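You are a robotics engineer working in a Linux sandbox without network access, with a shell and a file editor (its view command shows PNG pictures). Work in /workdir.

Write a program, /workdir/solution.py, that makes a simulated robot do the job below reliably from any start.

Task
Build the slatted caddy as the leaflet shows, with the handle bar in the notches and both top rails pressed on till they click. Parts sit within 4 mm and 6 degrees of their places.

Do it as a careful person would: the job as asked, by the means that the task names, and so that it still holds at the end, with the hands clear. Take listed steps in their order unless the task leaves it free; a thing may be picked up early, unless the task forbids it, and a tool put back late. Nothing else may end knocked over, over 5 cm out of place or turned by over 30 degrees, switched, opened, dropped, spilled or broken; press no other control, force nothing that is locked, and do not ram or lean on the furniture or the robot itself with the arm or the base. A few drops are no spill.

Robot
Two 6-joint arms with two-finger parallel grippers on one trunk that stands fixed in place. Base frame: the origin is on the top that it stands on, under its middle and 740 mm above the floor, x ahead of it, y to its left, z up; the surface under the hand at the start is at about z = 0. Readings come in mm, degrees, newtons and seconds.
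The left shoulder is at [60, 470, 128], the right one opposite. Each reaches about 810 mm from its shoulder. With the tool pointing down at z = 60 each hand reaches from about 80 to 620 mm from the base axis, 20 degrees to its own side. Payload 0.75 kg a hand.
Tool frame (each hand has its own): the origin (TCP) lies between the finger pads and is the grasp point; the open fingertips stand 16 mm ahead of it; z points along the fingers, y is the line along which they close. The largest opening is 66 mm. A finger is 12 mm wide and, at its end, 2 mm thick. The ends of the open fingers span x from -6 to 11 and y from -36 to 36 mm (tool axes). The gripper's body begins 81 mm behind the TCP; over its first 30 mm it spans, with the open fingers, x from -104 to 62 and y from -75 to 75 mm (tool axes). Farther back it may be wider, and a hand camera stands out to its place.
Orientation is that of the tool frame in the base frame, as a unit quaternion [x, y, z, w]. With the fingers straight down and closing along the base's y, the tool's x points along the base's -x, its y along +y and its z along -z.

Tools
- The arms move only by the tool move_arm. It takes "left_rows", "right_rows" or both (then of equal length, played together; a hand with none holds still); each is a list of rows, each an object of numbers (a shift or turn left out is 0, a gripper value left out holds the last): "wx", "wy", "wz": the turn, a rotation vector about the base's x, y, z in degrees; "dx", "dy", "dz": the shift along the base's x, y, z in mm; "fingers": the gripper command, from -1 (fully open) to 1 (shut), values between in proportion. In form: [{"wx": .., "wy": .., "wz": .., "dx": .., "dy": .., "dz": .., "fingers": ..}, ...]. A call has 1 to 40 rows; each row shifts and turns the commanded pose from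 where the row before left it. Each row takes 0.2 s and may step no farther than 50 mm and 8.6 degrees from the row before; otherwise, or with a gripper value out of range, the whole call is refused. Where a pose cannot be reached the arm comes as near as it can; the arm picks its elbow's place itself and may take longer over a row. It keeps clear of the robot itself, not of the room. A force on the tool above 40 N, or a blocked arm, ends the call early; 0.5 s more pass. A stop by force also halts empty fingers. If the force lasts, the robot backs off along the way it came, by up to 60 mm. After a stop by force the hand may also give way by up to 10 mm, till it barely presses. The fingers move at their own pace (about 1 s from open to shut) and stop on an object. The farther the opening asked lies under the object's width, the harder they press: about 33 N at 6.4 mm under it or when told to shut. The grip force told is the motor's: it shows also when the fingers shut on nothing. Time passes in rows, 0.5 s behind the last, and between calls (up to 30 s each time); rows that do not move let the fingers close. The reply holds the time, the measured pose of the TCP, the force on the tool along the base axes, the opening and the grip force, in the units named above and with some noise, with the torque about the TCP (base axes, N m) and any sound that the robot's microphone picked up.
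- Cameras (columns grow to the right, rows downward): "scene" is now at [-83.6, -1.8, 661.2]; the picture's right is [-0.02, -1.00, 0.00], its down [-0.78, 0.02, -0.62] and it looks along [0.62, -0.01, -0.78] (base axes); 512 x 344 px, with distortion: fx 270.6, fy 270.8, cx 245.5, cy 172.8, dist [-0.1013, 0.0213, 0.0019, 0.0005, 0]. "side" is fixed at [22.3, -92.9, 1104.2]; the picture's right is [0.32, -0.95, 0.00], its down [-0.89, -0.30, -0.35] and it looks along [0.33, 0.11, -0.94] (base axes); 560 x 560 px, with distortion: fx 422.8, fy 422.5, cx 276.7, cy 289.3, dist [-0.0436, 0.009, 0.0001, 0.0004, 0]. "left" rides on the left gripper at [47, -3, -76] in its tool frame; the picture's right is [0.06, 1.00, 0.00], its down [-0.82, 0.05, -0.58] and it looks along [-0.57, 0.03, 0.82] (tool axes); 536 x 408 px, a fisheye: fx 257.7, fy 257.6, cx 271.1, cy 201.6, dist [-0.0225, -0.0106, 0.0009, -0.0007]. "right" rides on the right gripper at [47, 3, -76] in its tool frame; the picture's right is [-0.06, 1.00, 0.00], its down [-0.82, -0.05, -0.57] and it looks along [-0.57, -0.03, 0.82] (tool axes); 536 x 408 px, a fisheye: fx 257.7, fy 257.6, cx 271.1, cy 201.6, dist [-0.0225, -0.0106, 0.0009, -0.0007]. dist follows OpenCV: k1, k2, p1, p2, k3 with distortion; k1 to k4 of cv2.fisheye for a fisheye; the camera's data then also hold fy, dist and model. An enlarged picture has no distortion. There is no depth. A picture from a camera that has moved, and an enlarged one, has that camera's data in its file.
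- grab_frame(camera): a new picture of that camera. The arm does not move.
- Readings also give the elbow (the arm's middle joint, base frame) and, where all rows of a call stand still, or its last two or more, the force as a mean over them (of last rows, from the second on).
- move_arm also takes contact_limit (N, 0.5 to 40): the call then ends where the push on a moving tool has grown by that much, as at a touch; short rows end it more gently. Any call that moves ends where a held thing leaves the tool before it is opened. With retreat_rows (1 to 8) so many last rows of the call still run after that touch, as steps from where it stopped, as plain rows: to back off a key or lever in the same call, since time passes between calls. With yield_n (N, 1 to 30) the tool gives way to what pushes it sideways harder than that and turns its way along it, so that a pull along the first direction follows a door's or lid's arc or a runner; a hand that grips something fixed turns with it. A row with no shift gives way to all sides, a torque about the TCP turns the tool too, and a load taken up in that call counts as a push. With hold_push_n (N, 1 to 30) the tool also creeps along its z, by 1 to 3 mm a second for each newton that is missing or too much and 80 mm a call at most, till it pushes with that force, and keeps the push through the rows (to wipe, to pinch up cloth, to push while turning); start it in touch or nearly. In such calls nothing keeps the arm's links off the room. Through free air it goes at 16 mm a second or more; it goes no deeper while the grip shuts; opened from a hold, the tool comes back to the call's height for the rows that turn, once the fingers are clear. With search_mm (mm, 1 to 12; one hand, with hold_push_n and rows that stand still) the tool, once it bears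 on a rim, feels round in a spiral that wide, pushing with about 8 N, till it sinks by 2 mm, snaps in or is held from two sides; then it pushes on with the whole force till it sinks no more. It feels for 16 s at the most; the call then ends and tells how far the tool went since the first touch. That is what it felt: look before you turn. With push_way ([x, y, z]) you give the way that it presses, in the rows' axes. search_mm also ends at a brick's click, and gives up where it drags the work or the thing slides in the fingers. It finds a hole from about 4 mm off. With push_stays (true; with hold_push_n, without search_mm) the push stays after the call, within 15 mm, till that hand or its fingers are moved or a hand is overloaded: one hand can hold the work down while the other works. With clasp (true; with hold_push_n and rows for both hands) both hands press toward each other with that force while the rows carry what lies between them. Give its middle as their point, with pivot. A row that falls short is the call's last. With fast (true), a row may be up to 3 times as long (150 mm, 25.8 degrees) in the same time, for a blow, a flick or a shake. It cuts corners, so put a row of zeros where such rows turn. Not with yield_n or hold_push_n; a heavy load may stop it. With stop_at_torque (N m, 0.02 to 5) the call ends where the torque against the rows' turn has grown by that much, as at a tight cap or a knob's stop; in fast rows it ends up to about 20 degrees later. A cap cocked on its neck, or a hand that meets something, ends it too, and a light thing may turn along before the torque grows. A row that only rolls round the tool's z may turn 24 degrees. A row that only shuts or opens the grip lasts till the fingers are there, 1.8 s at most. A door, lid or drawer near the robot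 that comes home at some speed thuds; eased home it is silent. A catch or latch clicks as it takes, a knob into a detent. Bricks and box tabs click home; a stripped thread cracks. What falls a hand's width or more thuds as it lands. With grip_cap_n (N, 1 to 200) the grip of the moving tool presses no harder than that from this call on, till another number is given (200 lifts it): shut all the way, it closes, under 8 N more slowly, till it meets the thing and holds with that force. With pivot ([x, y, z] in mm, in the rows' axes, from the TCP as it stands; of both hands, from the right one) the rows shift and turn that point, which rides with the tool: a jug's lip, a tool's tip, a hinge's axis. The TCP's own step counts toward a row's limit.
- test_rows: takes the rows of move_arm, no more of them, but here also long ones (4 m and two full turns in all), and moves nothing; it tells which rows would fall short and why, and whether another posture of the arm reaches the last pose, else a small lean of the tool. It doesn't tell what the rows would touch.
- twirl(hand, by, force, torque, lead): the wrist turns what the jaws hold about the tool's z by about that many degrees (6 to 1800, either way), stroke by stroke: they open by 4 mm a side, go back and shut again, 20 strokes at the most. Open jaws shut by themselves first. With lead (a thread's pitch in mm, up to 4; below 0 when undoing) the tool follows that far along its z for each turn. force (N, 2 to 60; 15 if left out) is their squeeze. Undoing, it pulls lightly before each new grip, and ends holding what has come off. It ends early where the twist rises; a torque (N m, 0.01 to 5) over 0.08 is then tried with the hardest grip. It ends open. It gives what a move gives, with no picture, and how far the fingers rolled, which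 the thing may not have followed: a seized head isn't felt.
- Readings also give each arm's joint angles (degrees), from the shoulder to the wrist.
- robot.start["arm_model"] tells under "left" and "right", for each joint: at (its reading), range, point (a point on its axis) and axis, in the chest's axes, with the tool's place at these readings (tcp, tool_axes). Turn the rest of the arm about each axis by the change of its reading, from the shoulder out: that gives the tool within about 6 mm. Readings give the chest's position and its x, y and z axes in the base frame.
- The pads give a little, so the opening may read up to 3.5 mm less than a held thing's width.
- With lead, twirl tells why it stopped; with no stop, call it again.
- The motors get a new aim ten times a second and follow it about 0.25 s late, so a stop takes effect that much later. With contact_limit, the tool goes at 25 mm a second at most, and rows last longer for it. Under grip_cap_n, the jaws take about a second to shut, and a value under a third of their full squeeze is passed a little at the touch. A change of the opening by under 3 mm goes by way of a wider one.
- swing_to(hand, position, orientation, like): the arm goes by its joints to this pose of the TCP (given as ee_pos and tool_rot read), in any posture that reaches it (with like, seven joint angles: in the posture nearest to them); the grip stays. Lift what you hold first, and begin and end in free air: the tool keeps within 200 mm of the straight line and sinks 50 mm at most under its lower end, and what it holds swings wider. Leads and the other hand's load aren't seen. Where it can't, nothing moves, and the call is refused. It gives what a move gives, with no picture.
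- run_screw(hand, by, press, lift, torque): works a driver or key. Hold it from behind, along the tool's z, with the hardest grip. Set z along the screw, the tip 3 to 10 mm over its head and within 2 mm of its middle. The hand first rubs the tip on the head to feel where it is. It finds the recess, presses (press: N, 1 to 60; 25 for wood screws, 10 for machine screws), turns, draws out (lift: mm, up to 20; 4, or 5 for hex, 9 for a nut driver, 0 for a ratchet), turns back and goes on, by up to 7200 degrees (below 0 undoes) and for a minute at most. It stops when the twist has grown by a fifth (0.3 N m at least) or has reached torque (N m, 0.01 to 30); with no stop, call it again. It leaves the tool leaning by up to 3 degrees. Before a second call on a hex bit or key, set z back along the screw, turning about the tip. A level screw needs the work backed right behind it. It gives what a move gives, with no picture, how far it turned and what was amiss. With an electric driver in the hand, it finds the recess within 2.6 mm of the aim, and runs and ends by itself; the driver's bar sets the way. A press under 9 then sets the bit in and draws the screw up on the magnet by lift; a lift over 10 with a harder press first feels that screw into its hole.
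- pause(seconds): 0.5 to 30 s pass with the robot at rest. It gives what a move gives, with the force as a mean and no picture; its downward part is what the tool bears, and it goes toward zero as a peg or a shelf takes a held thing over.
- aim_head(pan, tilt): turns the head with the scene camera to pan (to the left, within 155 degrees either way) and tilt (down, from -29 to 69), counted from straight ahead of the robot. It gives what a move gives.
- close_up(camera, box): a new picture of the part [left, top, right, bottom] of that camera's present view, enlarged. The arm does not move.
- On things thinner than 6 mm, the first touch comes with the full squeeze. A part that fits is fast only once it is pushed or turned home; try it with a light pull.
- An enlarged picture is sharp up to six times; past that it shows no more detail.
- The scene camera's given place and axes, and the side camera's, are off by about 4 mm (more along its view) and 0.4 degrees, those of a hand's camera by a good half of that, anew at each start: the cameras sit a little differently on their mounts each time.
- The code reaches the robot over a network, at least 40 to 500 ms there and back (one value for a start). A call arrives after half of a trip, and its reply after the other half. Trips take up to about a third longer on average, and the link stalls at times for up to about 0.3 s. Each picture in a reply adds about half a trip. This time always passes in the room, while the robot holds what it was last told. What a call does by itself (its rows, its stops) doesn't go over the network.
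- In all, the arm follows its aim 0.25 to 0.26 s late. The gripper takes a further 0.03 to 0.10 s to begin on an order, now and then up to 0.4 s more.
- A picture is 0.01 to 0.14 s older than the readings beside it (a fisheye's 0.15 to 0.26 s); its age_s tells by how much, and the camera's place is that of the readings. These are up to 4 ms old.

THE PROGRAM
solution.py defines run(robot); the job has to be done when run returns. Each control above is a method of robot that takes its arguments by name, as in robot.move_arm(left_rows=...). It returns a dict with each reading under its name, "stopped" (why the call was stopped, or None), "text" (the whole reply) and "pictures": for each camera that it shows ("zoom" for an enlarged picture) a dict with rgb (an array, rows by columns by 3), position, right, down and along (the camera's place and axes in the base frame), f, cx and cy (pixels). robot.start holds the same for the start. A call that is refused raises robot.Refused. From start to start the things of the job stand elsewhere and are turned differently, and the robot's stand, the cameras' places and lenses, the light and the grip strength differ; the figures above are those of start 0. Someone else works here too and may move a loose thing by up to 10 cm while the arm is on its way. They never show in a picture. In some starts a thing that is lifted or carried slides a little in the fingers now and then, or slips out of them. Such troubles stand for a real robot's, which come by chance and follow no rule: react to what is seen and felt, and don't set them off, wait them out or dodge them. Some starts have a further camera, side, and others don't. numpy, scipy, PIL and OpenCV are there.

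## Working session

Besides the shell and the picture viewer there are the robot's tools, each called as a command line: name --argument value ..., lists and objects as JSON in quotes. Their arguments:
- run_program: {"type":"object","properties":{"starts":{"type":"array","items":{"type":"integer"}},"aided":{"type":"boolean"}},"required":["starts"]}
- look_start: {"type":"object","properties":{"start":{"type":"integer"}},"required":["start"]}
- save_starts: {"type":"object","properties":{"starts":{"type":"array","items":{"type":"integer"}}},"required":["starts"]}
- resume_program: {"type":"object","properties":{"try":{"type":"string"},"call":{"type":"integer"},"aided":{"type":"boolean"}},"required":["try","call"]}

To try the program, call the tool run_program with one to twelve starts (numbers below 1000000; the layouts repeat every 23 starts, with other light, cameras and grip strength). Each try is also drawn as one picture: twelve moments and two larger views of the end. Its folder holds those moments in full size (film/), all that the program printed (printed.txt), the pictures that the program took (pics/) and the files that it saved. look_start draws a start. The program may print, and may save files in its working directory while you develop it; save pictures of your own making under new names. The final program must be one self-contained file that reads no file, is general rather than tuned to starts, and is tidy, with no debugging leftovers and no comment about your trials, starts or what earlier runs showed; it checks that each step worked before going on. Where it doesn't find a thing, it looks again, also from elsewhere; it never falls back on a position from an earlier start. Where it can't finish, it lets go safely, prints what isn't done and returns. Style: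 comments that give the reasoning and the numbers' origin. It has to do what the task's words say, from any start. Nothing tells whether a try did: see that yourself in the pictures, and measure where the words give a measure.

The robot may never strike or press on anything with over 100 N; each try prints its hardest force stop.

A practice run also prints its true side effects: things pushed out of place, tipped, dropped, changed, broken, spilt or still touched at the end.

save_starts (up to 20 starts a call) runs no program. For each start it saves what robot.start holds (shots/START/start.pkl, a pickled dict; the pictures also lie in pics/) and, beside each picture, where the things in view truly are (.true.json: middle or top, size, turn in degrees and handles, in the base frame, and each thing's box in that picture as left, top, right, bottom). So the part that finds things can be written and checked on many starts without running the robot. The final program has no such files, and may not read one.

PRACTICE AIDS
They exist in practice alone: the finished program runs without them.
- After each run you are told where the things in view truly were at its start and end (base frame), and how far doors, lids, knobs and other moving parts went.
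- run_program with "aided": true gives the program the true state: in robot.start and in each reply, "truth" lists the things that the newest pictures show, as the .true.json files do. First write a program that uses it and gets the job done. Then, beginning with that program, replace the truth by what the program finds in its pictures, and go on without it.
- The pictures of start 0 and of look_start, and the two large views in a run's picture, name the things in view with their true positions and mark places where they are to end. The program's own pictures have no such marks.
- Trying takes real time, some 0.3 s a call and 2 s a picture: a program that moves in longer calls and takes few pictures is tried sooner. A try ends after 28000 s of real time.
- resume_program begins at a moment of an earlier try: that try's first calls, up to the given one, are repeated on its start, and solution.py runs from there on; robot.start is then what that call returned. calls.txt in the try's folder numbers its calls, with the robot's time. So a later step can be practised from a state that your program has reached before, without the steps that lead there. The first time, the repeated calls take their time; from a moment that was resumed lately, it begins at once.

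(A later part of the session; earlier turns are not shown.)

run_program --starts '[0]' --aided true

```text
start 0: the program ran to its end; ended at 4 s after 11 calls; force stops 0; side effects: none; picture: runs/003_start0/film.png
truly, at the start (base frame, mm): caddy base middle [249.0, 59.0, 59.0], turned 142.0 degrees; long side slat middle [205.0, 372.0, 31.0], turned -101.0 degrees; plain end slat middle [378.0, -170.0, 31.0], turned -90.0 degrees; long side slat middle [256.0, 362.0, 31.0], turned -101.0 degrees; plain end slat middle [326.0, -170.0, 31.0], turned -90.0 degrees; long side slat middle [307.0, 352.0, 31.0], turned -101.0 degrees; notched end slat middle [274.0, -170.0, 31.0], turned -90.0 degrees; long side slat middle [358.0, 342.0, 31.0], turned -101.0 degrees; notched end slat middle [222.0, -170.0, 31.0], turned -90.0 degrees; handle bar middle [640.0, 339.0, 9.0], turned -58.0 degrees; top rail middle [196.0, -295.0, 8.0], turned 113.0 degrees; top rail middle [411.0, -397.0, 8.0], turned 34.0 degrees; slat holder middle [282.0, 357.0, 10.0], turned -101.0 degrees; slat holder middle [300.0, -170.0, 10.0], turned -90.0 degrees
truly, at the end (base frame, mm): caddy base middle [249.0, 59.0, 59.0], turned 142.0 degrees; long side slat middle [205.0, 372.0, 31.0], turned -101.0 degrees; plain end slat middle [378.0, -170.0, 31.0], turned -90.0 degrees; long side slat middle [256.0, 362.0, 31.0], turned -101.0 degrees; plain end slat middle [326.0, -170.0, 31.0], turned -90.0 degrees; long side slat middle [307.0, 352.0, 31.0], turned -101.0 degrees; notched end slat middle [274.0, -170.0, 31.0], turned -90.0 degrees; long side slat middle [358.0, 342.0, 31.0], turned -101.0 degrees; notched end slat middle [222.0, -170.0, 31.0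], turned -90.0 degrees; handle bar middle [640.0, 339.0, 9.0], turned -58.0 degrees; top rail middle [196.0, -295.0, 8.0], turned 113.0 degrees; top rail middle [411.0, -397.0, 8.0], turned 34.0 degrees; slat holder middle [282.0, 357.0, 10.0], turned -101.0 degrees; slat holder middle [300.0, -170.0, 10.0], turned -90.0 degrees
 'cx': 33.2, 'cy': 742.3, 'age_s': 0.103, 'rgb': (346, 512, 3)}
5.20 times; it has an f, cx and cy of its own
zoom {'position': array([-83.6,  -1.8, 661.2]), 'right': array([-0.0225, -0.9997,  0.    ]), 'down': array([-0.7819,  0.0176, -0.6231]), 'along': array([ 0.623 , -0.0141, -0.7821]), 'f': 1408.2, 'cx': 396.6, 'cy': 438.3, 'age_s': 0.082, 'rgb': (346, 512, 3)}
5.20 times; it has an f, cx and cy of its own
zoom {'position': array([-83.6,  -1.8, 661.2]), 'right': array([-0.0225, -0.9997,  0.    ]), 'down': array([-0.7819,  0.0176, -0.6231]), 'along': array([ 0.623 , -0.0141, -0.7821]), 'f': 1406.2, 'cx': 68.1, 'cy': 438.2, 'age_s': 0.091, 'rgb': (346, 512, 3)}
2.59 times; it has an f, cx and cy of its own
zoom {'position': array([-83.6,  -1.8, 661.2]), 'right': array([-0.0225, -0.9997,  0.    ]), 'down': array([-0.7819,  0.0176, -0.6231]), 'along': array([ 0.623 , -0.0141, -0.7821]), 'f': 701.6, 'cx': 337.8, 'cy': 46.9, 'age_s': 0.1, 'rgb': (346, 512, 3)}
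4.25 times; it has an f, cx and cy of its own
zoom {'position': array([-83.6,  -1.8, 661.2]), 'right': array([-0.0225, -0.9997,  0.    ]), 'down': array([-0.7819,  0.0176, -0.6231]), 'along': array([ 0.623 , -0.0141, -0.7821]), 'f': 1148.9, 'cx': -11.4, 'cy': 33.7, 'age_s': 0.089, 'rgb': (346, 512, 3)}
3.62 times; it has an f, cx and cy of its own
zoom {'position': array([-83.6,  -1.8, 661.2]), 'right': array([-0.0225, -0.9997,  0.    ]), 'down': array([-0.7819,  0.0176, -0.6231]), 'along': array([ 0.623 , -0.0141, -0.7821]), 'f': 980.8, 'cx': 779.3, 'cy': 11.6, 'age_s': 0.099, 'rgb': (346, 512, 3)}
6.46 times; it has an f, cx and cy of its own
zoom {'position': array([-83.6,  -1.8, 661.2]), 'right': array([-0.0225, -0.9997,  0.    ]), 'down': array([-0.7819,  0.0176, -0.6231]), 'along': array([ 0.623 , -0.0141, -0.7821]), 'f': 1746.8, 'cx': 905.1, 'cy': 473.4, 'age_s': 0.088, 'rgb': (346, 512, 3)}
4.36 times; it has an f, cx and cy of its own
zoom {'position': array([-83.6,  -1.8, 661.2]), 'right': array([-0.0225, -0.9997,  0.    ]), 'down': array([-0.7819,  0.0176, -0.6231]), 'along': array([ 0.623 , -0.0141, -0.7821]), 'f': 1179.1, 'cx': -248.3, 'cy': -141.1, 'age_s': 0.077, 'rgb': (346, 512, 3)}
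4.29 times; it has an f, cx and cy of its own
zoom {'position': array([  22.3,  -92.9, 1104.2]), 'right': array([ 0.318 , -0.9481,  0.    ]), 'down': array([-0.8889, -0.2981, -0.3477]), 'along': array([ 0.3297,  0.1106, -0.9376]), 'f': 1812.9, 'cx': 395.1, 'cy': 71.9, 'age_s': 0.088, 'rgb': (560, 560, 3)}
```

```bash
cd /workdir; ls -R runs/003_start0; head -c 3000 runs/003_start0/printed.txt; cat runs/003_start0/calls.txt; cat > /tmp/mont.py <<'E'
import sys, cv2, numpy as np
# usage: mont.py out cols scale files...
out, cols, sc = sys.argv[1], int(sys.argv[2]), float(sys.argv[3])
ims=[]
for f in sys.argv[4:]:
    im=cv2.imread(f)
    im=cv2.resize(im,None,fx=sc,fy=sc,interpolation=cv2.INTER_CUBIC if sc>=1 else cv2.INTER_AREA)
    cv2.putText(im,f.split('/')[-1][:-4],(4,14),cv2.FONT_HERSHEY_SIMPLEX,0.45,(0,255,255),1)
    ims.append(im)
H=max(i.shape[0] for i in ims); W=max(i.shape[1] for i in ims)
ims=[cv2.copyMakeBorder(i,0,H-i.shape[0],0,W-i.shape[1],cv2.BORDER_CONSTANT) for i in ims]
while len(ims)%cols: ims.append(np.zeros_like(ims[0]))
cv2.imwrite(out,np.vstack([np.hstack(ims[r*cols:(r+1)*cols]) for r in range(len(ims)//cols)]))
E
mkdir -p tools; cp /tmp/mont.py tools/; f=($(ls runs/003_start0/pics/*zoom*.png)); python3 tools/mont.py /tmp/m1.png 2 1.7 ${f[@]:1:4};  python3 tools/mont.py /tmp/m2.png 2 1.6 ${f[@]:5:5}
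```

```text
runs/003_start0:
calls.txt
film
film.png
pics
printed.txt
solution.py

runs/003_start0/film:
00_0s.png
01_0s.png
02_0s.png
03_0s.png
04_0s.png
05_0s.png
06_4s.png
07_4s.png
08_4s.png
09_4s.png
10_4s.png
11_4s.png

runs/003_start0/pics:
000_left.json
000_left.png
000_right.json
000_right.png
000_scene.json
000_scene.png
000_side.json
000_side.png
001_zoom.json
001_zoom.png
002_zoom.json
002_zoom.png
003_zoom.json
003_zoom.png
004_zoom.json
004_zoom.png
005_zoom.json
005_zoom.png
006_zoom.json
006_zoom.png
007_zoom.json
007_zoom.png
008_zoom.json
008_zoom.png
009_zoom.json
009_zoom.png
010_zoom.json
010_zoom.png
011_zoom.json
011_zoom.png
['Refused', 'start']
[{'name': 'caddy base', 'centre': [249.0, 59.0, 59.0], 'size': [240.0, 164.0, 119.0], 'yaw': 142.0, 'tilt': 0, 'foot_top_z': [0.0, 119.0]}, {'name': 'long side slat', 'centre': [205.0, 372.0, 31.0], 'size': [179.0, 45.0, 12.0], 'yaw': -101.0, 'tilt': 90, 'foot_top_z': [8.0, 53.0]}, {'name': 'plain end slat', 'centre': [378.0, -170.0, 31.0], 'size': [104.0, 45.0, 12.0], 'yaw': -90.0, 'tilt': 90, 'foot_top_z': [8.0, 53.0]}, {'name': 'long side slat', 'centre': [256.0, 362.0, 31.0], 'size': [179.0, 45.0, 12.0], 'yaw': -101.0, 'tilt': 90, 'foot_top_z': [8.0, 53.0]}, {'name': 'plain end slat', 'centre': [326.0, -170.0, 31.0], 'size': [104.0, 45.0, 12.0], 'yaw': -90.0, 'tilt': 90, 'foot_top_z': [8.0, 53.0]}, {'name': 'long side slat', 'centre': [307.0, 352.0, 31.0], 'size': [179.0, 45.0, 12.0], 'yaw': -101.0, 'tilt': 90, 'foot_top_z': [8.0, 53.0]}, {'name': 'notched end slat', 'centre': [274.0, -170.0, 31.0], 'size': [104.0, 45.0, 12.0], 'yaw': -90.0, 'tilt': 90, 'foot_top_z': [8.0, 53.0]}, {'name': 'long side slat', 'centre': [358.0, 342.0, 31.0], 'size': [179.0, 45.0, 12.0], 'yaw': -101.0, 'tilt': 90, 'foot_top_z':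 [8.0, 53.0]}, {'name': 'notched end slat', 'centre': [222.0, -170.0, 31.0], 'size': [104.0, 45.0, 12.0], 'yaw': -90.0, 'tilt': 90, 'foot_top_z': [8.0, 53.0]}, {'name': 'handle bar', 'centre': [640.0, 339.0, 9.0], 'size': [212.0, 28.0, 17.0], 'yaw': -58.0, 'tilt': 0, 'foot_top_z': [0.0, 17.0]}, {'name': 'top rail', 'centre': [196.0, -295.0, 8.0], 'size': [40.0, 164.0, 15.0], 'yaw': 113.0, 'tilt': 0, 'foot_top_z': [0.0, 15.0]}, {'name': 'top rail', 'centre': [411.0, -397.0, 8.0], 'size': [40.0, 164.0, 15.0], 'yaw': 34.0, 'tilt': 0, 'foot_top_z': [0.0, 15.0]}, {'name': 'slat holder', 'centre': [282.0, 357.0, 10.0], 'size': [140.0, 200.0, 20.0], 'yaw': -101.0, 'tilt': 0, 'foot_top_z': [0.0, 20.0]}, {'name': 'slat holder', 'centre': [300.0, -170.0, 10.0], 'size': [80.0, 200.0, 20.0], 'yaw': -90.0, 'tilt': 0, 'foot_top_z': [0.0, 20.0]}]
3.03 times; it has an f, cx and cy of its own
zoom {'position': array([-83.6,  -1.8, 661.2]), 'right': array([-0.0225, -0.9997,  0.    ]), 'down': array([-0.7819,  0.0176, -0.6231]), 'along': array([ 0.623 , -0.014 , -0.7821]), 'f': 819.4, 'cx': 246.5, 'cy': 390.3, 'age_s': 0.081, 'rgb': (346, 512, 3)}
5.92 times; it has an f, cx and cy of its own
zoom {'position': array([-83.6,  -1.8, 661.2]), 'right': array([-0.0225, -0.9997,  0.    ]), 'down': array([-0.7819,  0.0176, -0.6231]), 'along': array([ 0.623 , -0.0141, -0.7821]), 'f': 1602.8, 'cx': 442.5, 'cy': 750.1, 'age_s': 0.09, 'rgb': (346, 512, 3)}
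5.84 times; it has an f, cx and cy of its own
zoom {'position': array([-83.6,  -1.8, 661.2]), 'right': array([-0.0225, -0.9997,  0.    ]), 'down': array([-0.7819,  0.0176, -0.6231]), 'along': array([ 0.623 , -0.0141, -0.7821]), 'f': 1580.4, 'cx': 33.2, 'cy': 742.3, 'age_s': 0.103, 'rgb': (346, 512, 3)}
5.20 times; it has an f, cx and cy of its own
zoom {'position': array([-83.6,  -1.8, 661.2]), '1 0.2 s close_up
2 0.6 s close_up
3 1.0 s close_up
4 1.4 s close_up
5 1.8 s close_up
6 2.2 s close_up
7 2.6 s close_up
8 3.0 s close_up
9 3.4 s close_up
10 3.8 s close_up
11 4.2 s close_up
```

View /tmp/m1.png

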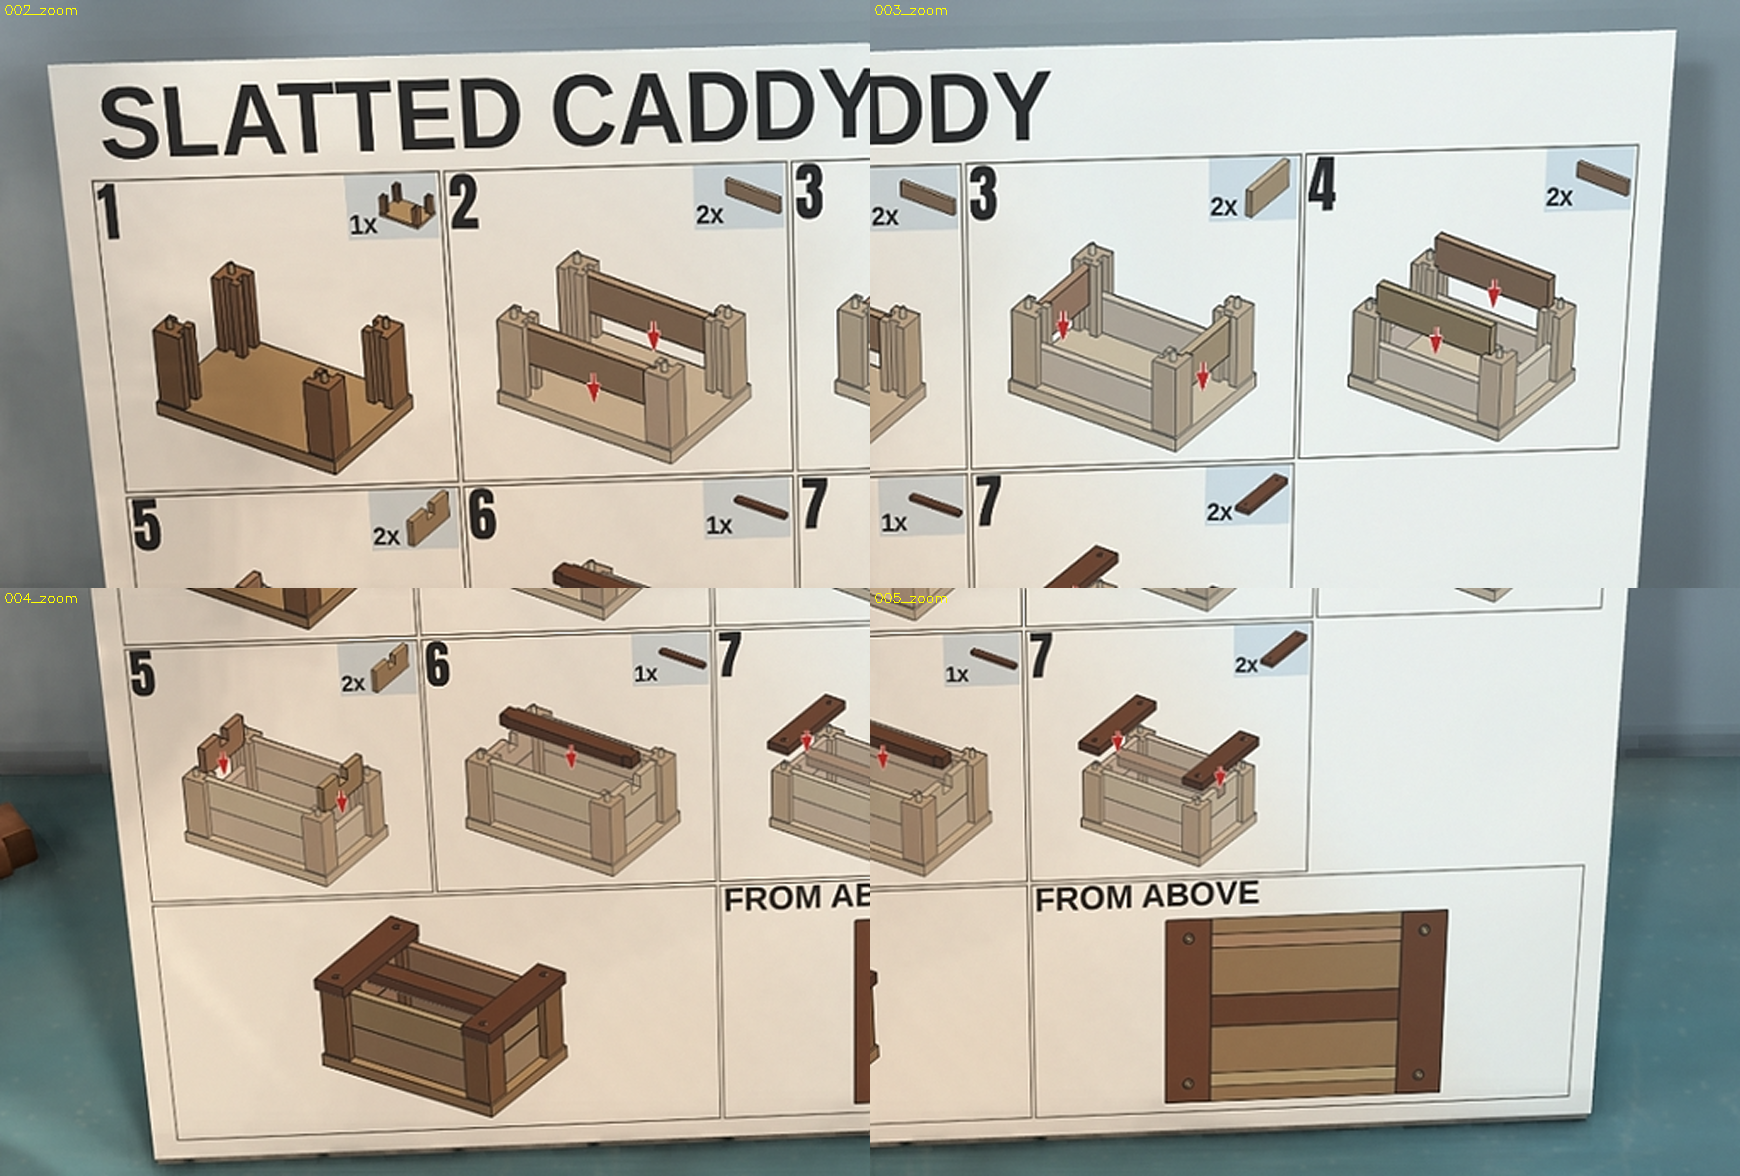

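View /tmp/m2.png

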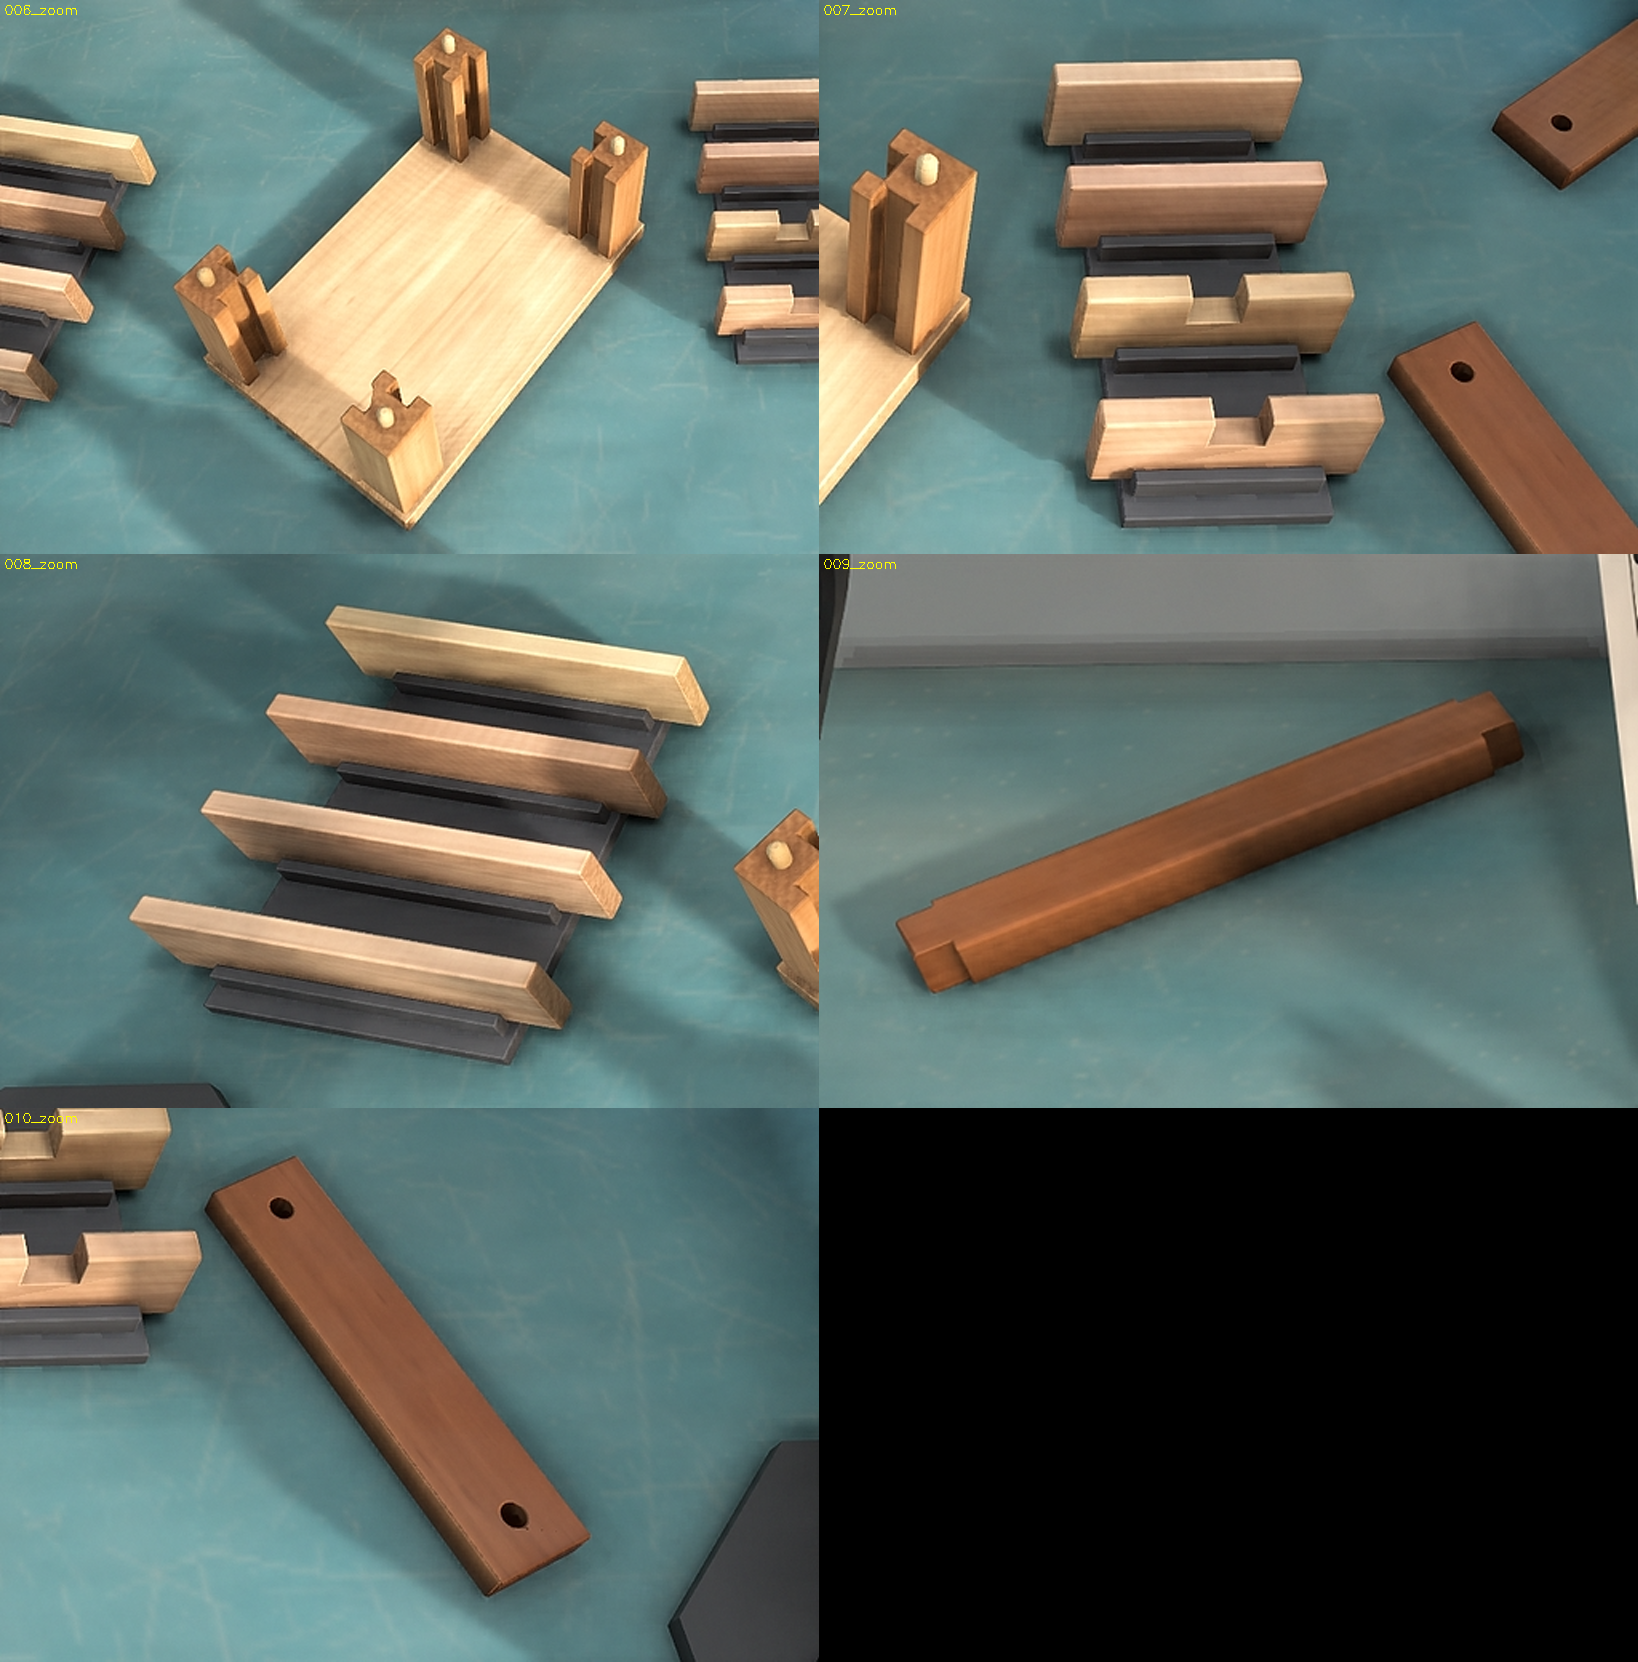

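```bash
cd /workdir; cat > solution.py <<'E'
import numpy as np, pickle, os, time
from scipy.spatial.transform import Rotation as Rot
def run(robot):
    print(os.getcwd())
    log=[]
    st={'r':robot.start}
    def show(tag,h):
        r=st['r']; R=Rot.from_quat(r[h+'_tool_rot'])*Rot.from_quat([0,1,0,0]).inv()
        print(tag, r['time'], r[h+'_ee_pos'], np.round(R.as_rotvec(degrees=True),2), r[h+'_force'], r[h+'_joint angles'], r['stopped'], list(r.get('pictures',{})))
    def mv(h,d=(0,0,0),w=(0,0,0),n=1,still=0,**k):
        row=dict(dx=d[0]/n,dy=d[1]/n,dz=d[2]/n,wx=w[0]/n,wy=w[1]/n,wz=w[2]/n)
        if 'fingers' in k: row['fingers']=k.pop('fingers')
        t=time.time()
        st['r']=robot.move_arm(**{h+'_rows':[row]*n+[{'dx':0}]*still},**k)
        log.append(st['r'])
        show(f'{d} {w} rt={time.time()-t:.1f}',h)
    show('start','left')
    mv('left'); print(st['r']['text']); print(st['r'].keys())
    mv('left')
    mv('left',(-50,-200,-50),n=8)
    mv('left')
    for i in range(5): mv('left',(1,0,0))
    for i in range(8): mv('left',(-1,0,0))
    for i in range(5): mv('left',(0,1,0))
    for i in range(8): mv('left',(0,-1,0))
    for i in range(5): mv('left',(0,0,1))
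    for i in range(8): mv('left',(0,0,-1))
    for i in range(4): mv('left',w=(0,0,.5))
    for i in range(6): mv('left',w=(0,0,-.5))
    for i in range(4): mv('left',w=(.5,0,0))
    for i in range(6): mv('left',w=(-.5,0,0))
    t=time.time(); r=robot.grab_frame(camera='left'); print(r['text'], r.keys(), time.time()-t)
    t=time.time(); r=robot.close_up(camera='left',box=[130,0,400,200]); print(r['text'], time.time()-t, {a:b for a,b in r['pictures']['zoom'].items() if a!='rgb'})
    t=time.time(); r=robot.close_up(camera='left',box=[0,0,535,407]); print(r['text'], time.time()-t, {a:b for a,b in r['pictures']['zoom'].items() if a!='rgb'})
    t=time.time(); r=robot.close_up(camera='left',box=[0,100,200,300]); print(r['text'], time.time()-t, {a:b for a,b in r['pictures']['zoom'].items() if a!='rgb'})
    r=robot.test_rows(left_rows=[{'dx':100,'dy':-300},{'wz':90}]); print(r)
    r=robot.pause(seconds=0.5); print(r['text'])
E
```

```text
(no output)
```

run_program --starts '[0]'

```text
start 0: the program ran to its end; ended at 65 s after 69 calls; force stops 0; side effects: none; picture: runs/004_start0/film.png
truly, at the start (base frame, mm): caddy base middle [249.0, 59.0, 59.0], turned 142.0 degrees; long side slat middle [205.0, 372.0, 31.0], turned -101.0 degrees; plain end slat middle [378.0, -170.0, 31.0], turned -90.0 degrees; long side slat middle [256.0, 362.0, 31.0], turned -101.0 degrees; plain end slat middle [326.0, -170.0, 31.0], turned -90.0 degrees; long side slat middle [307.0, 352.0, 31.0], turned -101.0 degrees; notched end slat middle [274.0, -170.0, 31.0], turned -90.0 degrees; long side slat middle [358.0, 342.0, 31.0], turned -101.0 degrees; notched end slat middle [222.0, -170.0, 31.0], turned -90.0 degrees; handle bar middle [640.0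, 339.0, 9.0], turned -58.0 degrees; top rail middle [196.0, -295.0, 8.0], turned 113.0 degrees; top rail middle [411.0, -397.0, 8.0], turned 34.0 degrees; slat holder middle [282.0, 357.0, 10.0], turned -101.0 degrees; slat holder middle [300.0, -170.0, 10.0], turned -90.0 degrees
truly, at the end (base frame, mm): caddy base middle [249.0, 59.0, 59.0], turned 142.0 degrees; long side slat middle [205.0, 372.0, 31.0], turned -101.0 degrees; plain end slat middle [378.0, -170.0, 31.0], turned -90.0 degrees; long side slat middle [256.0, 362.0, 31.0], turned -101.0 degrees; plain end slat middle [326.0, -170.0, 31.0], turned -90.0 degrees; long side slat middle [307.0, 352.0, 31.0], turned -101.0 degrees; notched end slat middle [274.0, -170.0, 31.0], turned -90.0 degrees; long side slat middle [358.0, 342.0, 31.0], turned -101.0 degrees; notched end slat middle [222.0, -170.0, 31.0], turned -90.0 degrees; handle bar middle [640.0, 339.0, 9.0], turned -58.0 degrees; top rail middle [196.0, -295.0, 8.0], turned 113.0 degrees; top rail middle [411.0, -397.0, 8.0], turned 34.0 degrees; slat holder middle [282.0, 357.0, 10.0], turned -101.0 degrees; slat holder middle [300.0, -170.0, 10.0], turned -90.0 degrees; leaflet middle [617.0, -31.0, 133.0], turned -88.0 degrees
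rt=0.4 60.3 [270.7, 100.5, 248.3] [ 1.6   0.69 -1.15] [1.4, -4.4, 2.1] [60.4, 15.0, 0.0, 66.2, -0.2, 100.6, 59.3] None []
(0, 0, 0) (-0.5, 0, 0) rt=0.5 61.2 [270.7, 100.5, 247.9] [ 1.15  1.03 -1.15] [1.1, -3.2, 0.9] [60.2, 14.9, 0.0, 66.6, 0.3, 100.2, 59.1] None []
(0, 0, 0) (-0.5, 0, 0) rt=0.4 62.2 [270.4, 100.7, 247.8] [ 0.8   0.92 -1.15] [2.9, -3.2, 1.3] [60.2, 14.4, 0.0, 67.2, 0.4, 99.6, 59.0] None []
taken dict_keys(['stopped', 'text', 'taken', 'pictures']) 1.1890795230865479
1.28 times; it has an f, cx and cy of its own 1.12052583694458 {'position': array([224.8,  98.5, 324. ]), 'right': array([-0.0395,  0.9992,  0.0135]), 'down': array([0.8258, 0.025 , 0.5634]), 'along': array([ 0.5626,  0.0333, -0.8261]), 'f': 328.6, 'cx': 284.6, 'cy': 472.4, 'age_s': 0.217}
0.49 times; it has an f, cx and cy of its own 0.85626220703125 {'position': array([224.8,  98.6, 324. ]), 'right': array([-0.0395,  0.9992,  0.0135]), 'down': array([0.8259, 0.0251, 0.5634]), 'along': array([ 0.5626,  0.0334, -0.8261]), 'f': 125.0, 'cx': 267.8, 'cy': 267.8, 'age_s': 0.213}
0.49 times; it has an f, cx and cy of its own 0.8908147811889648 {'position': array([224.8,  98.6, 324. ]), 'right': array([-0.0395,  0.9992,  0.0135]), 'down': array([0.8259, 0.0251, 0.5633]), 'along': array([ 0.5625,  0.0334, -0.8261]), 'f': 125.0, 'cx': 267.8, 'cy': 267.8, 'age_s': 0.192}
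{'stopped': None, 'text': 'left hand would fall short: row 1, 2 (row 1: the arm is stretched; short by 226.0 mm and 0.0 degrees; no clear posture reaches the last pose from here)', 'left hand would fall short': 'row 1, 2 (row 1: the arm is stretched; short by 226.0 mm and 0.0 degrees; no clear posture reaches the last pose from here)', 'pictures': {}}
time: 65.3
left_ee_pos: [270.6, 101.2, 247.5]
left_tool_rot: [0.01, 1.0, 0.007, -0.008]
left_force: [2.0, -2.1, 1.1]
left_mean force: [1.74, -3.72, 1.68]
left_ft_torque: [0.04, 0.0, 0.03]
left_opening: 65.9
left_gripper_force: 0.0
left_joint angles: [60.1, 14.3, 0.0, 67.4, 0.4, 99.5, 59.0]
left_elbow: [126.8, 355.5, 405.2]
right_ee_pos: [395.4, -470.1, 202.6]
right_tool_rot: [0.002, 1.0, -0.002, -0.009]
right_force: [-0.3, -0.4, -0.5]
right_mean force: [-0.25, -0.08, -0.06]
right_ft_torque: [-0.04, -0.02, 0.0]
right_opening: 66.0
right_gripper_force: 0.1
right_joint angles: [0.0, -3.6, 0.0, 99.1, -0.2, 85.7, 0.2]
right_elbow: [100.2, -469.1, 433.3]
chest position: [-0.0, 0.0, 128.0]
chest axes: [[1.0, 0.0, 0.0], [0.0, 1.0, 0.0], [0.0, 0.0, 1.0]]
head pan, tilt: [-1.3, 51.5]
```

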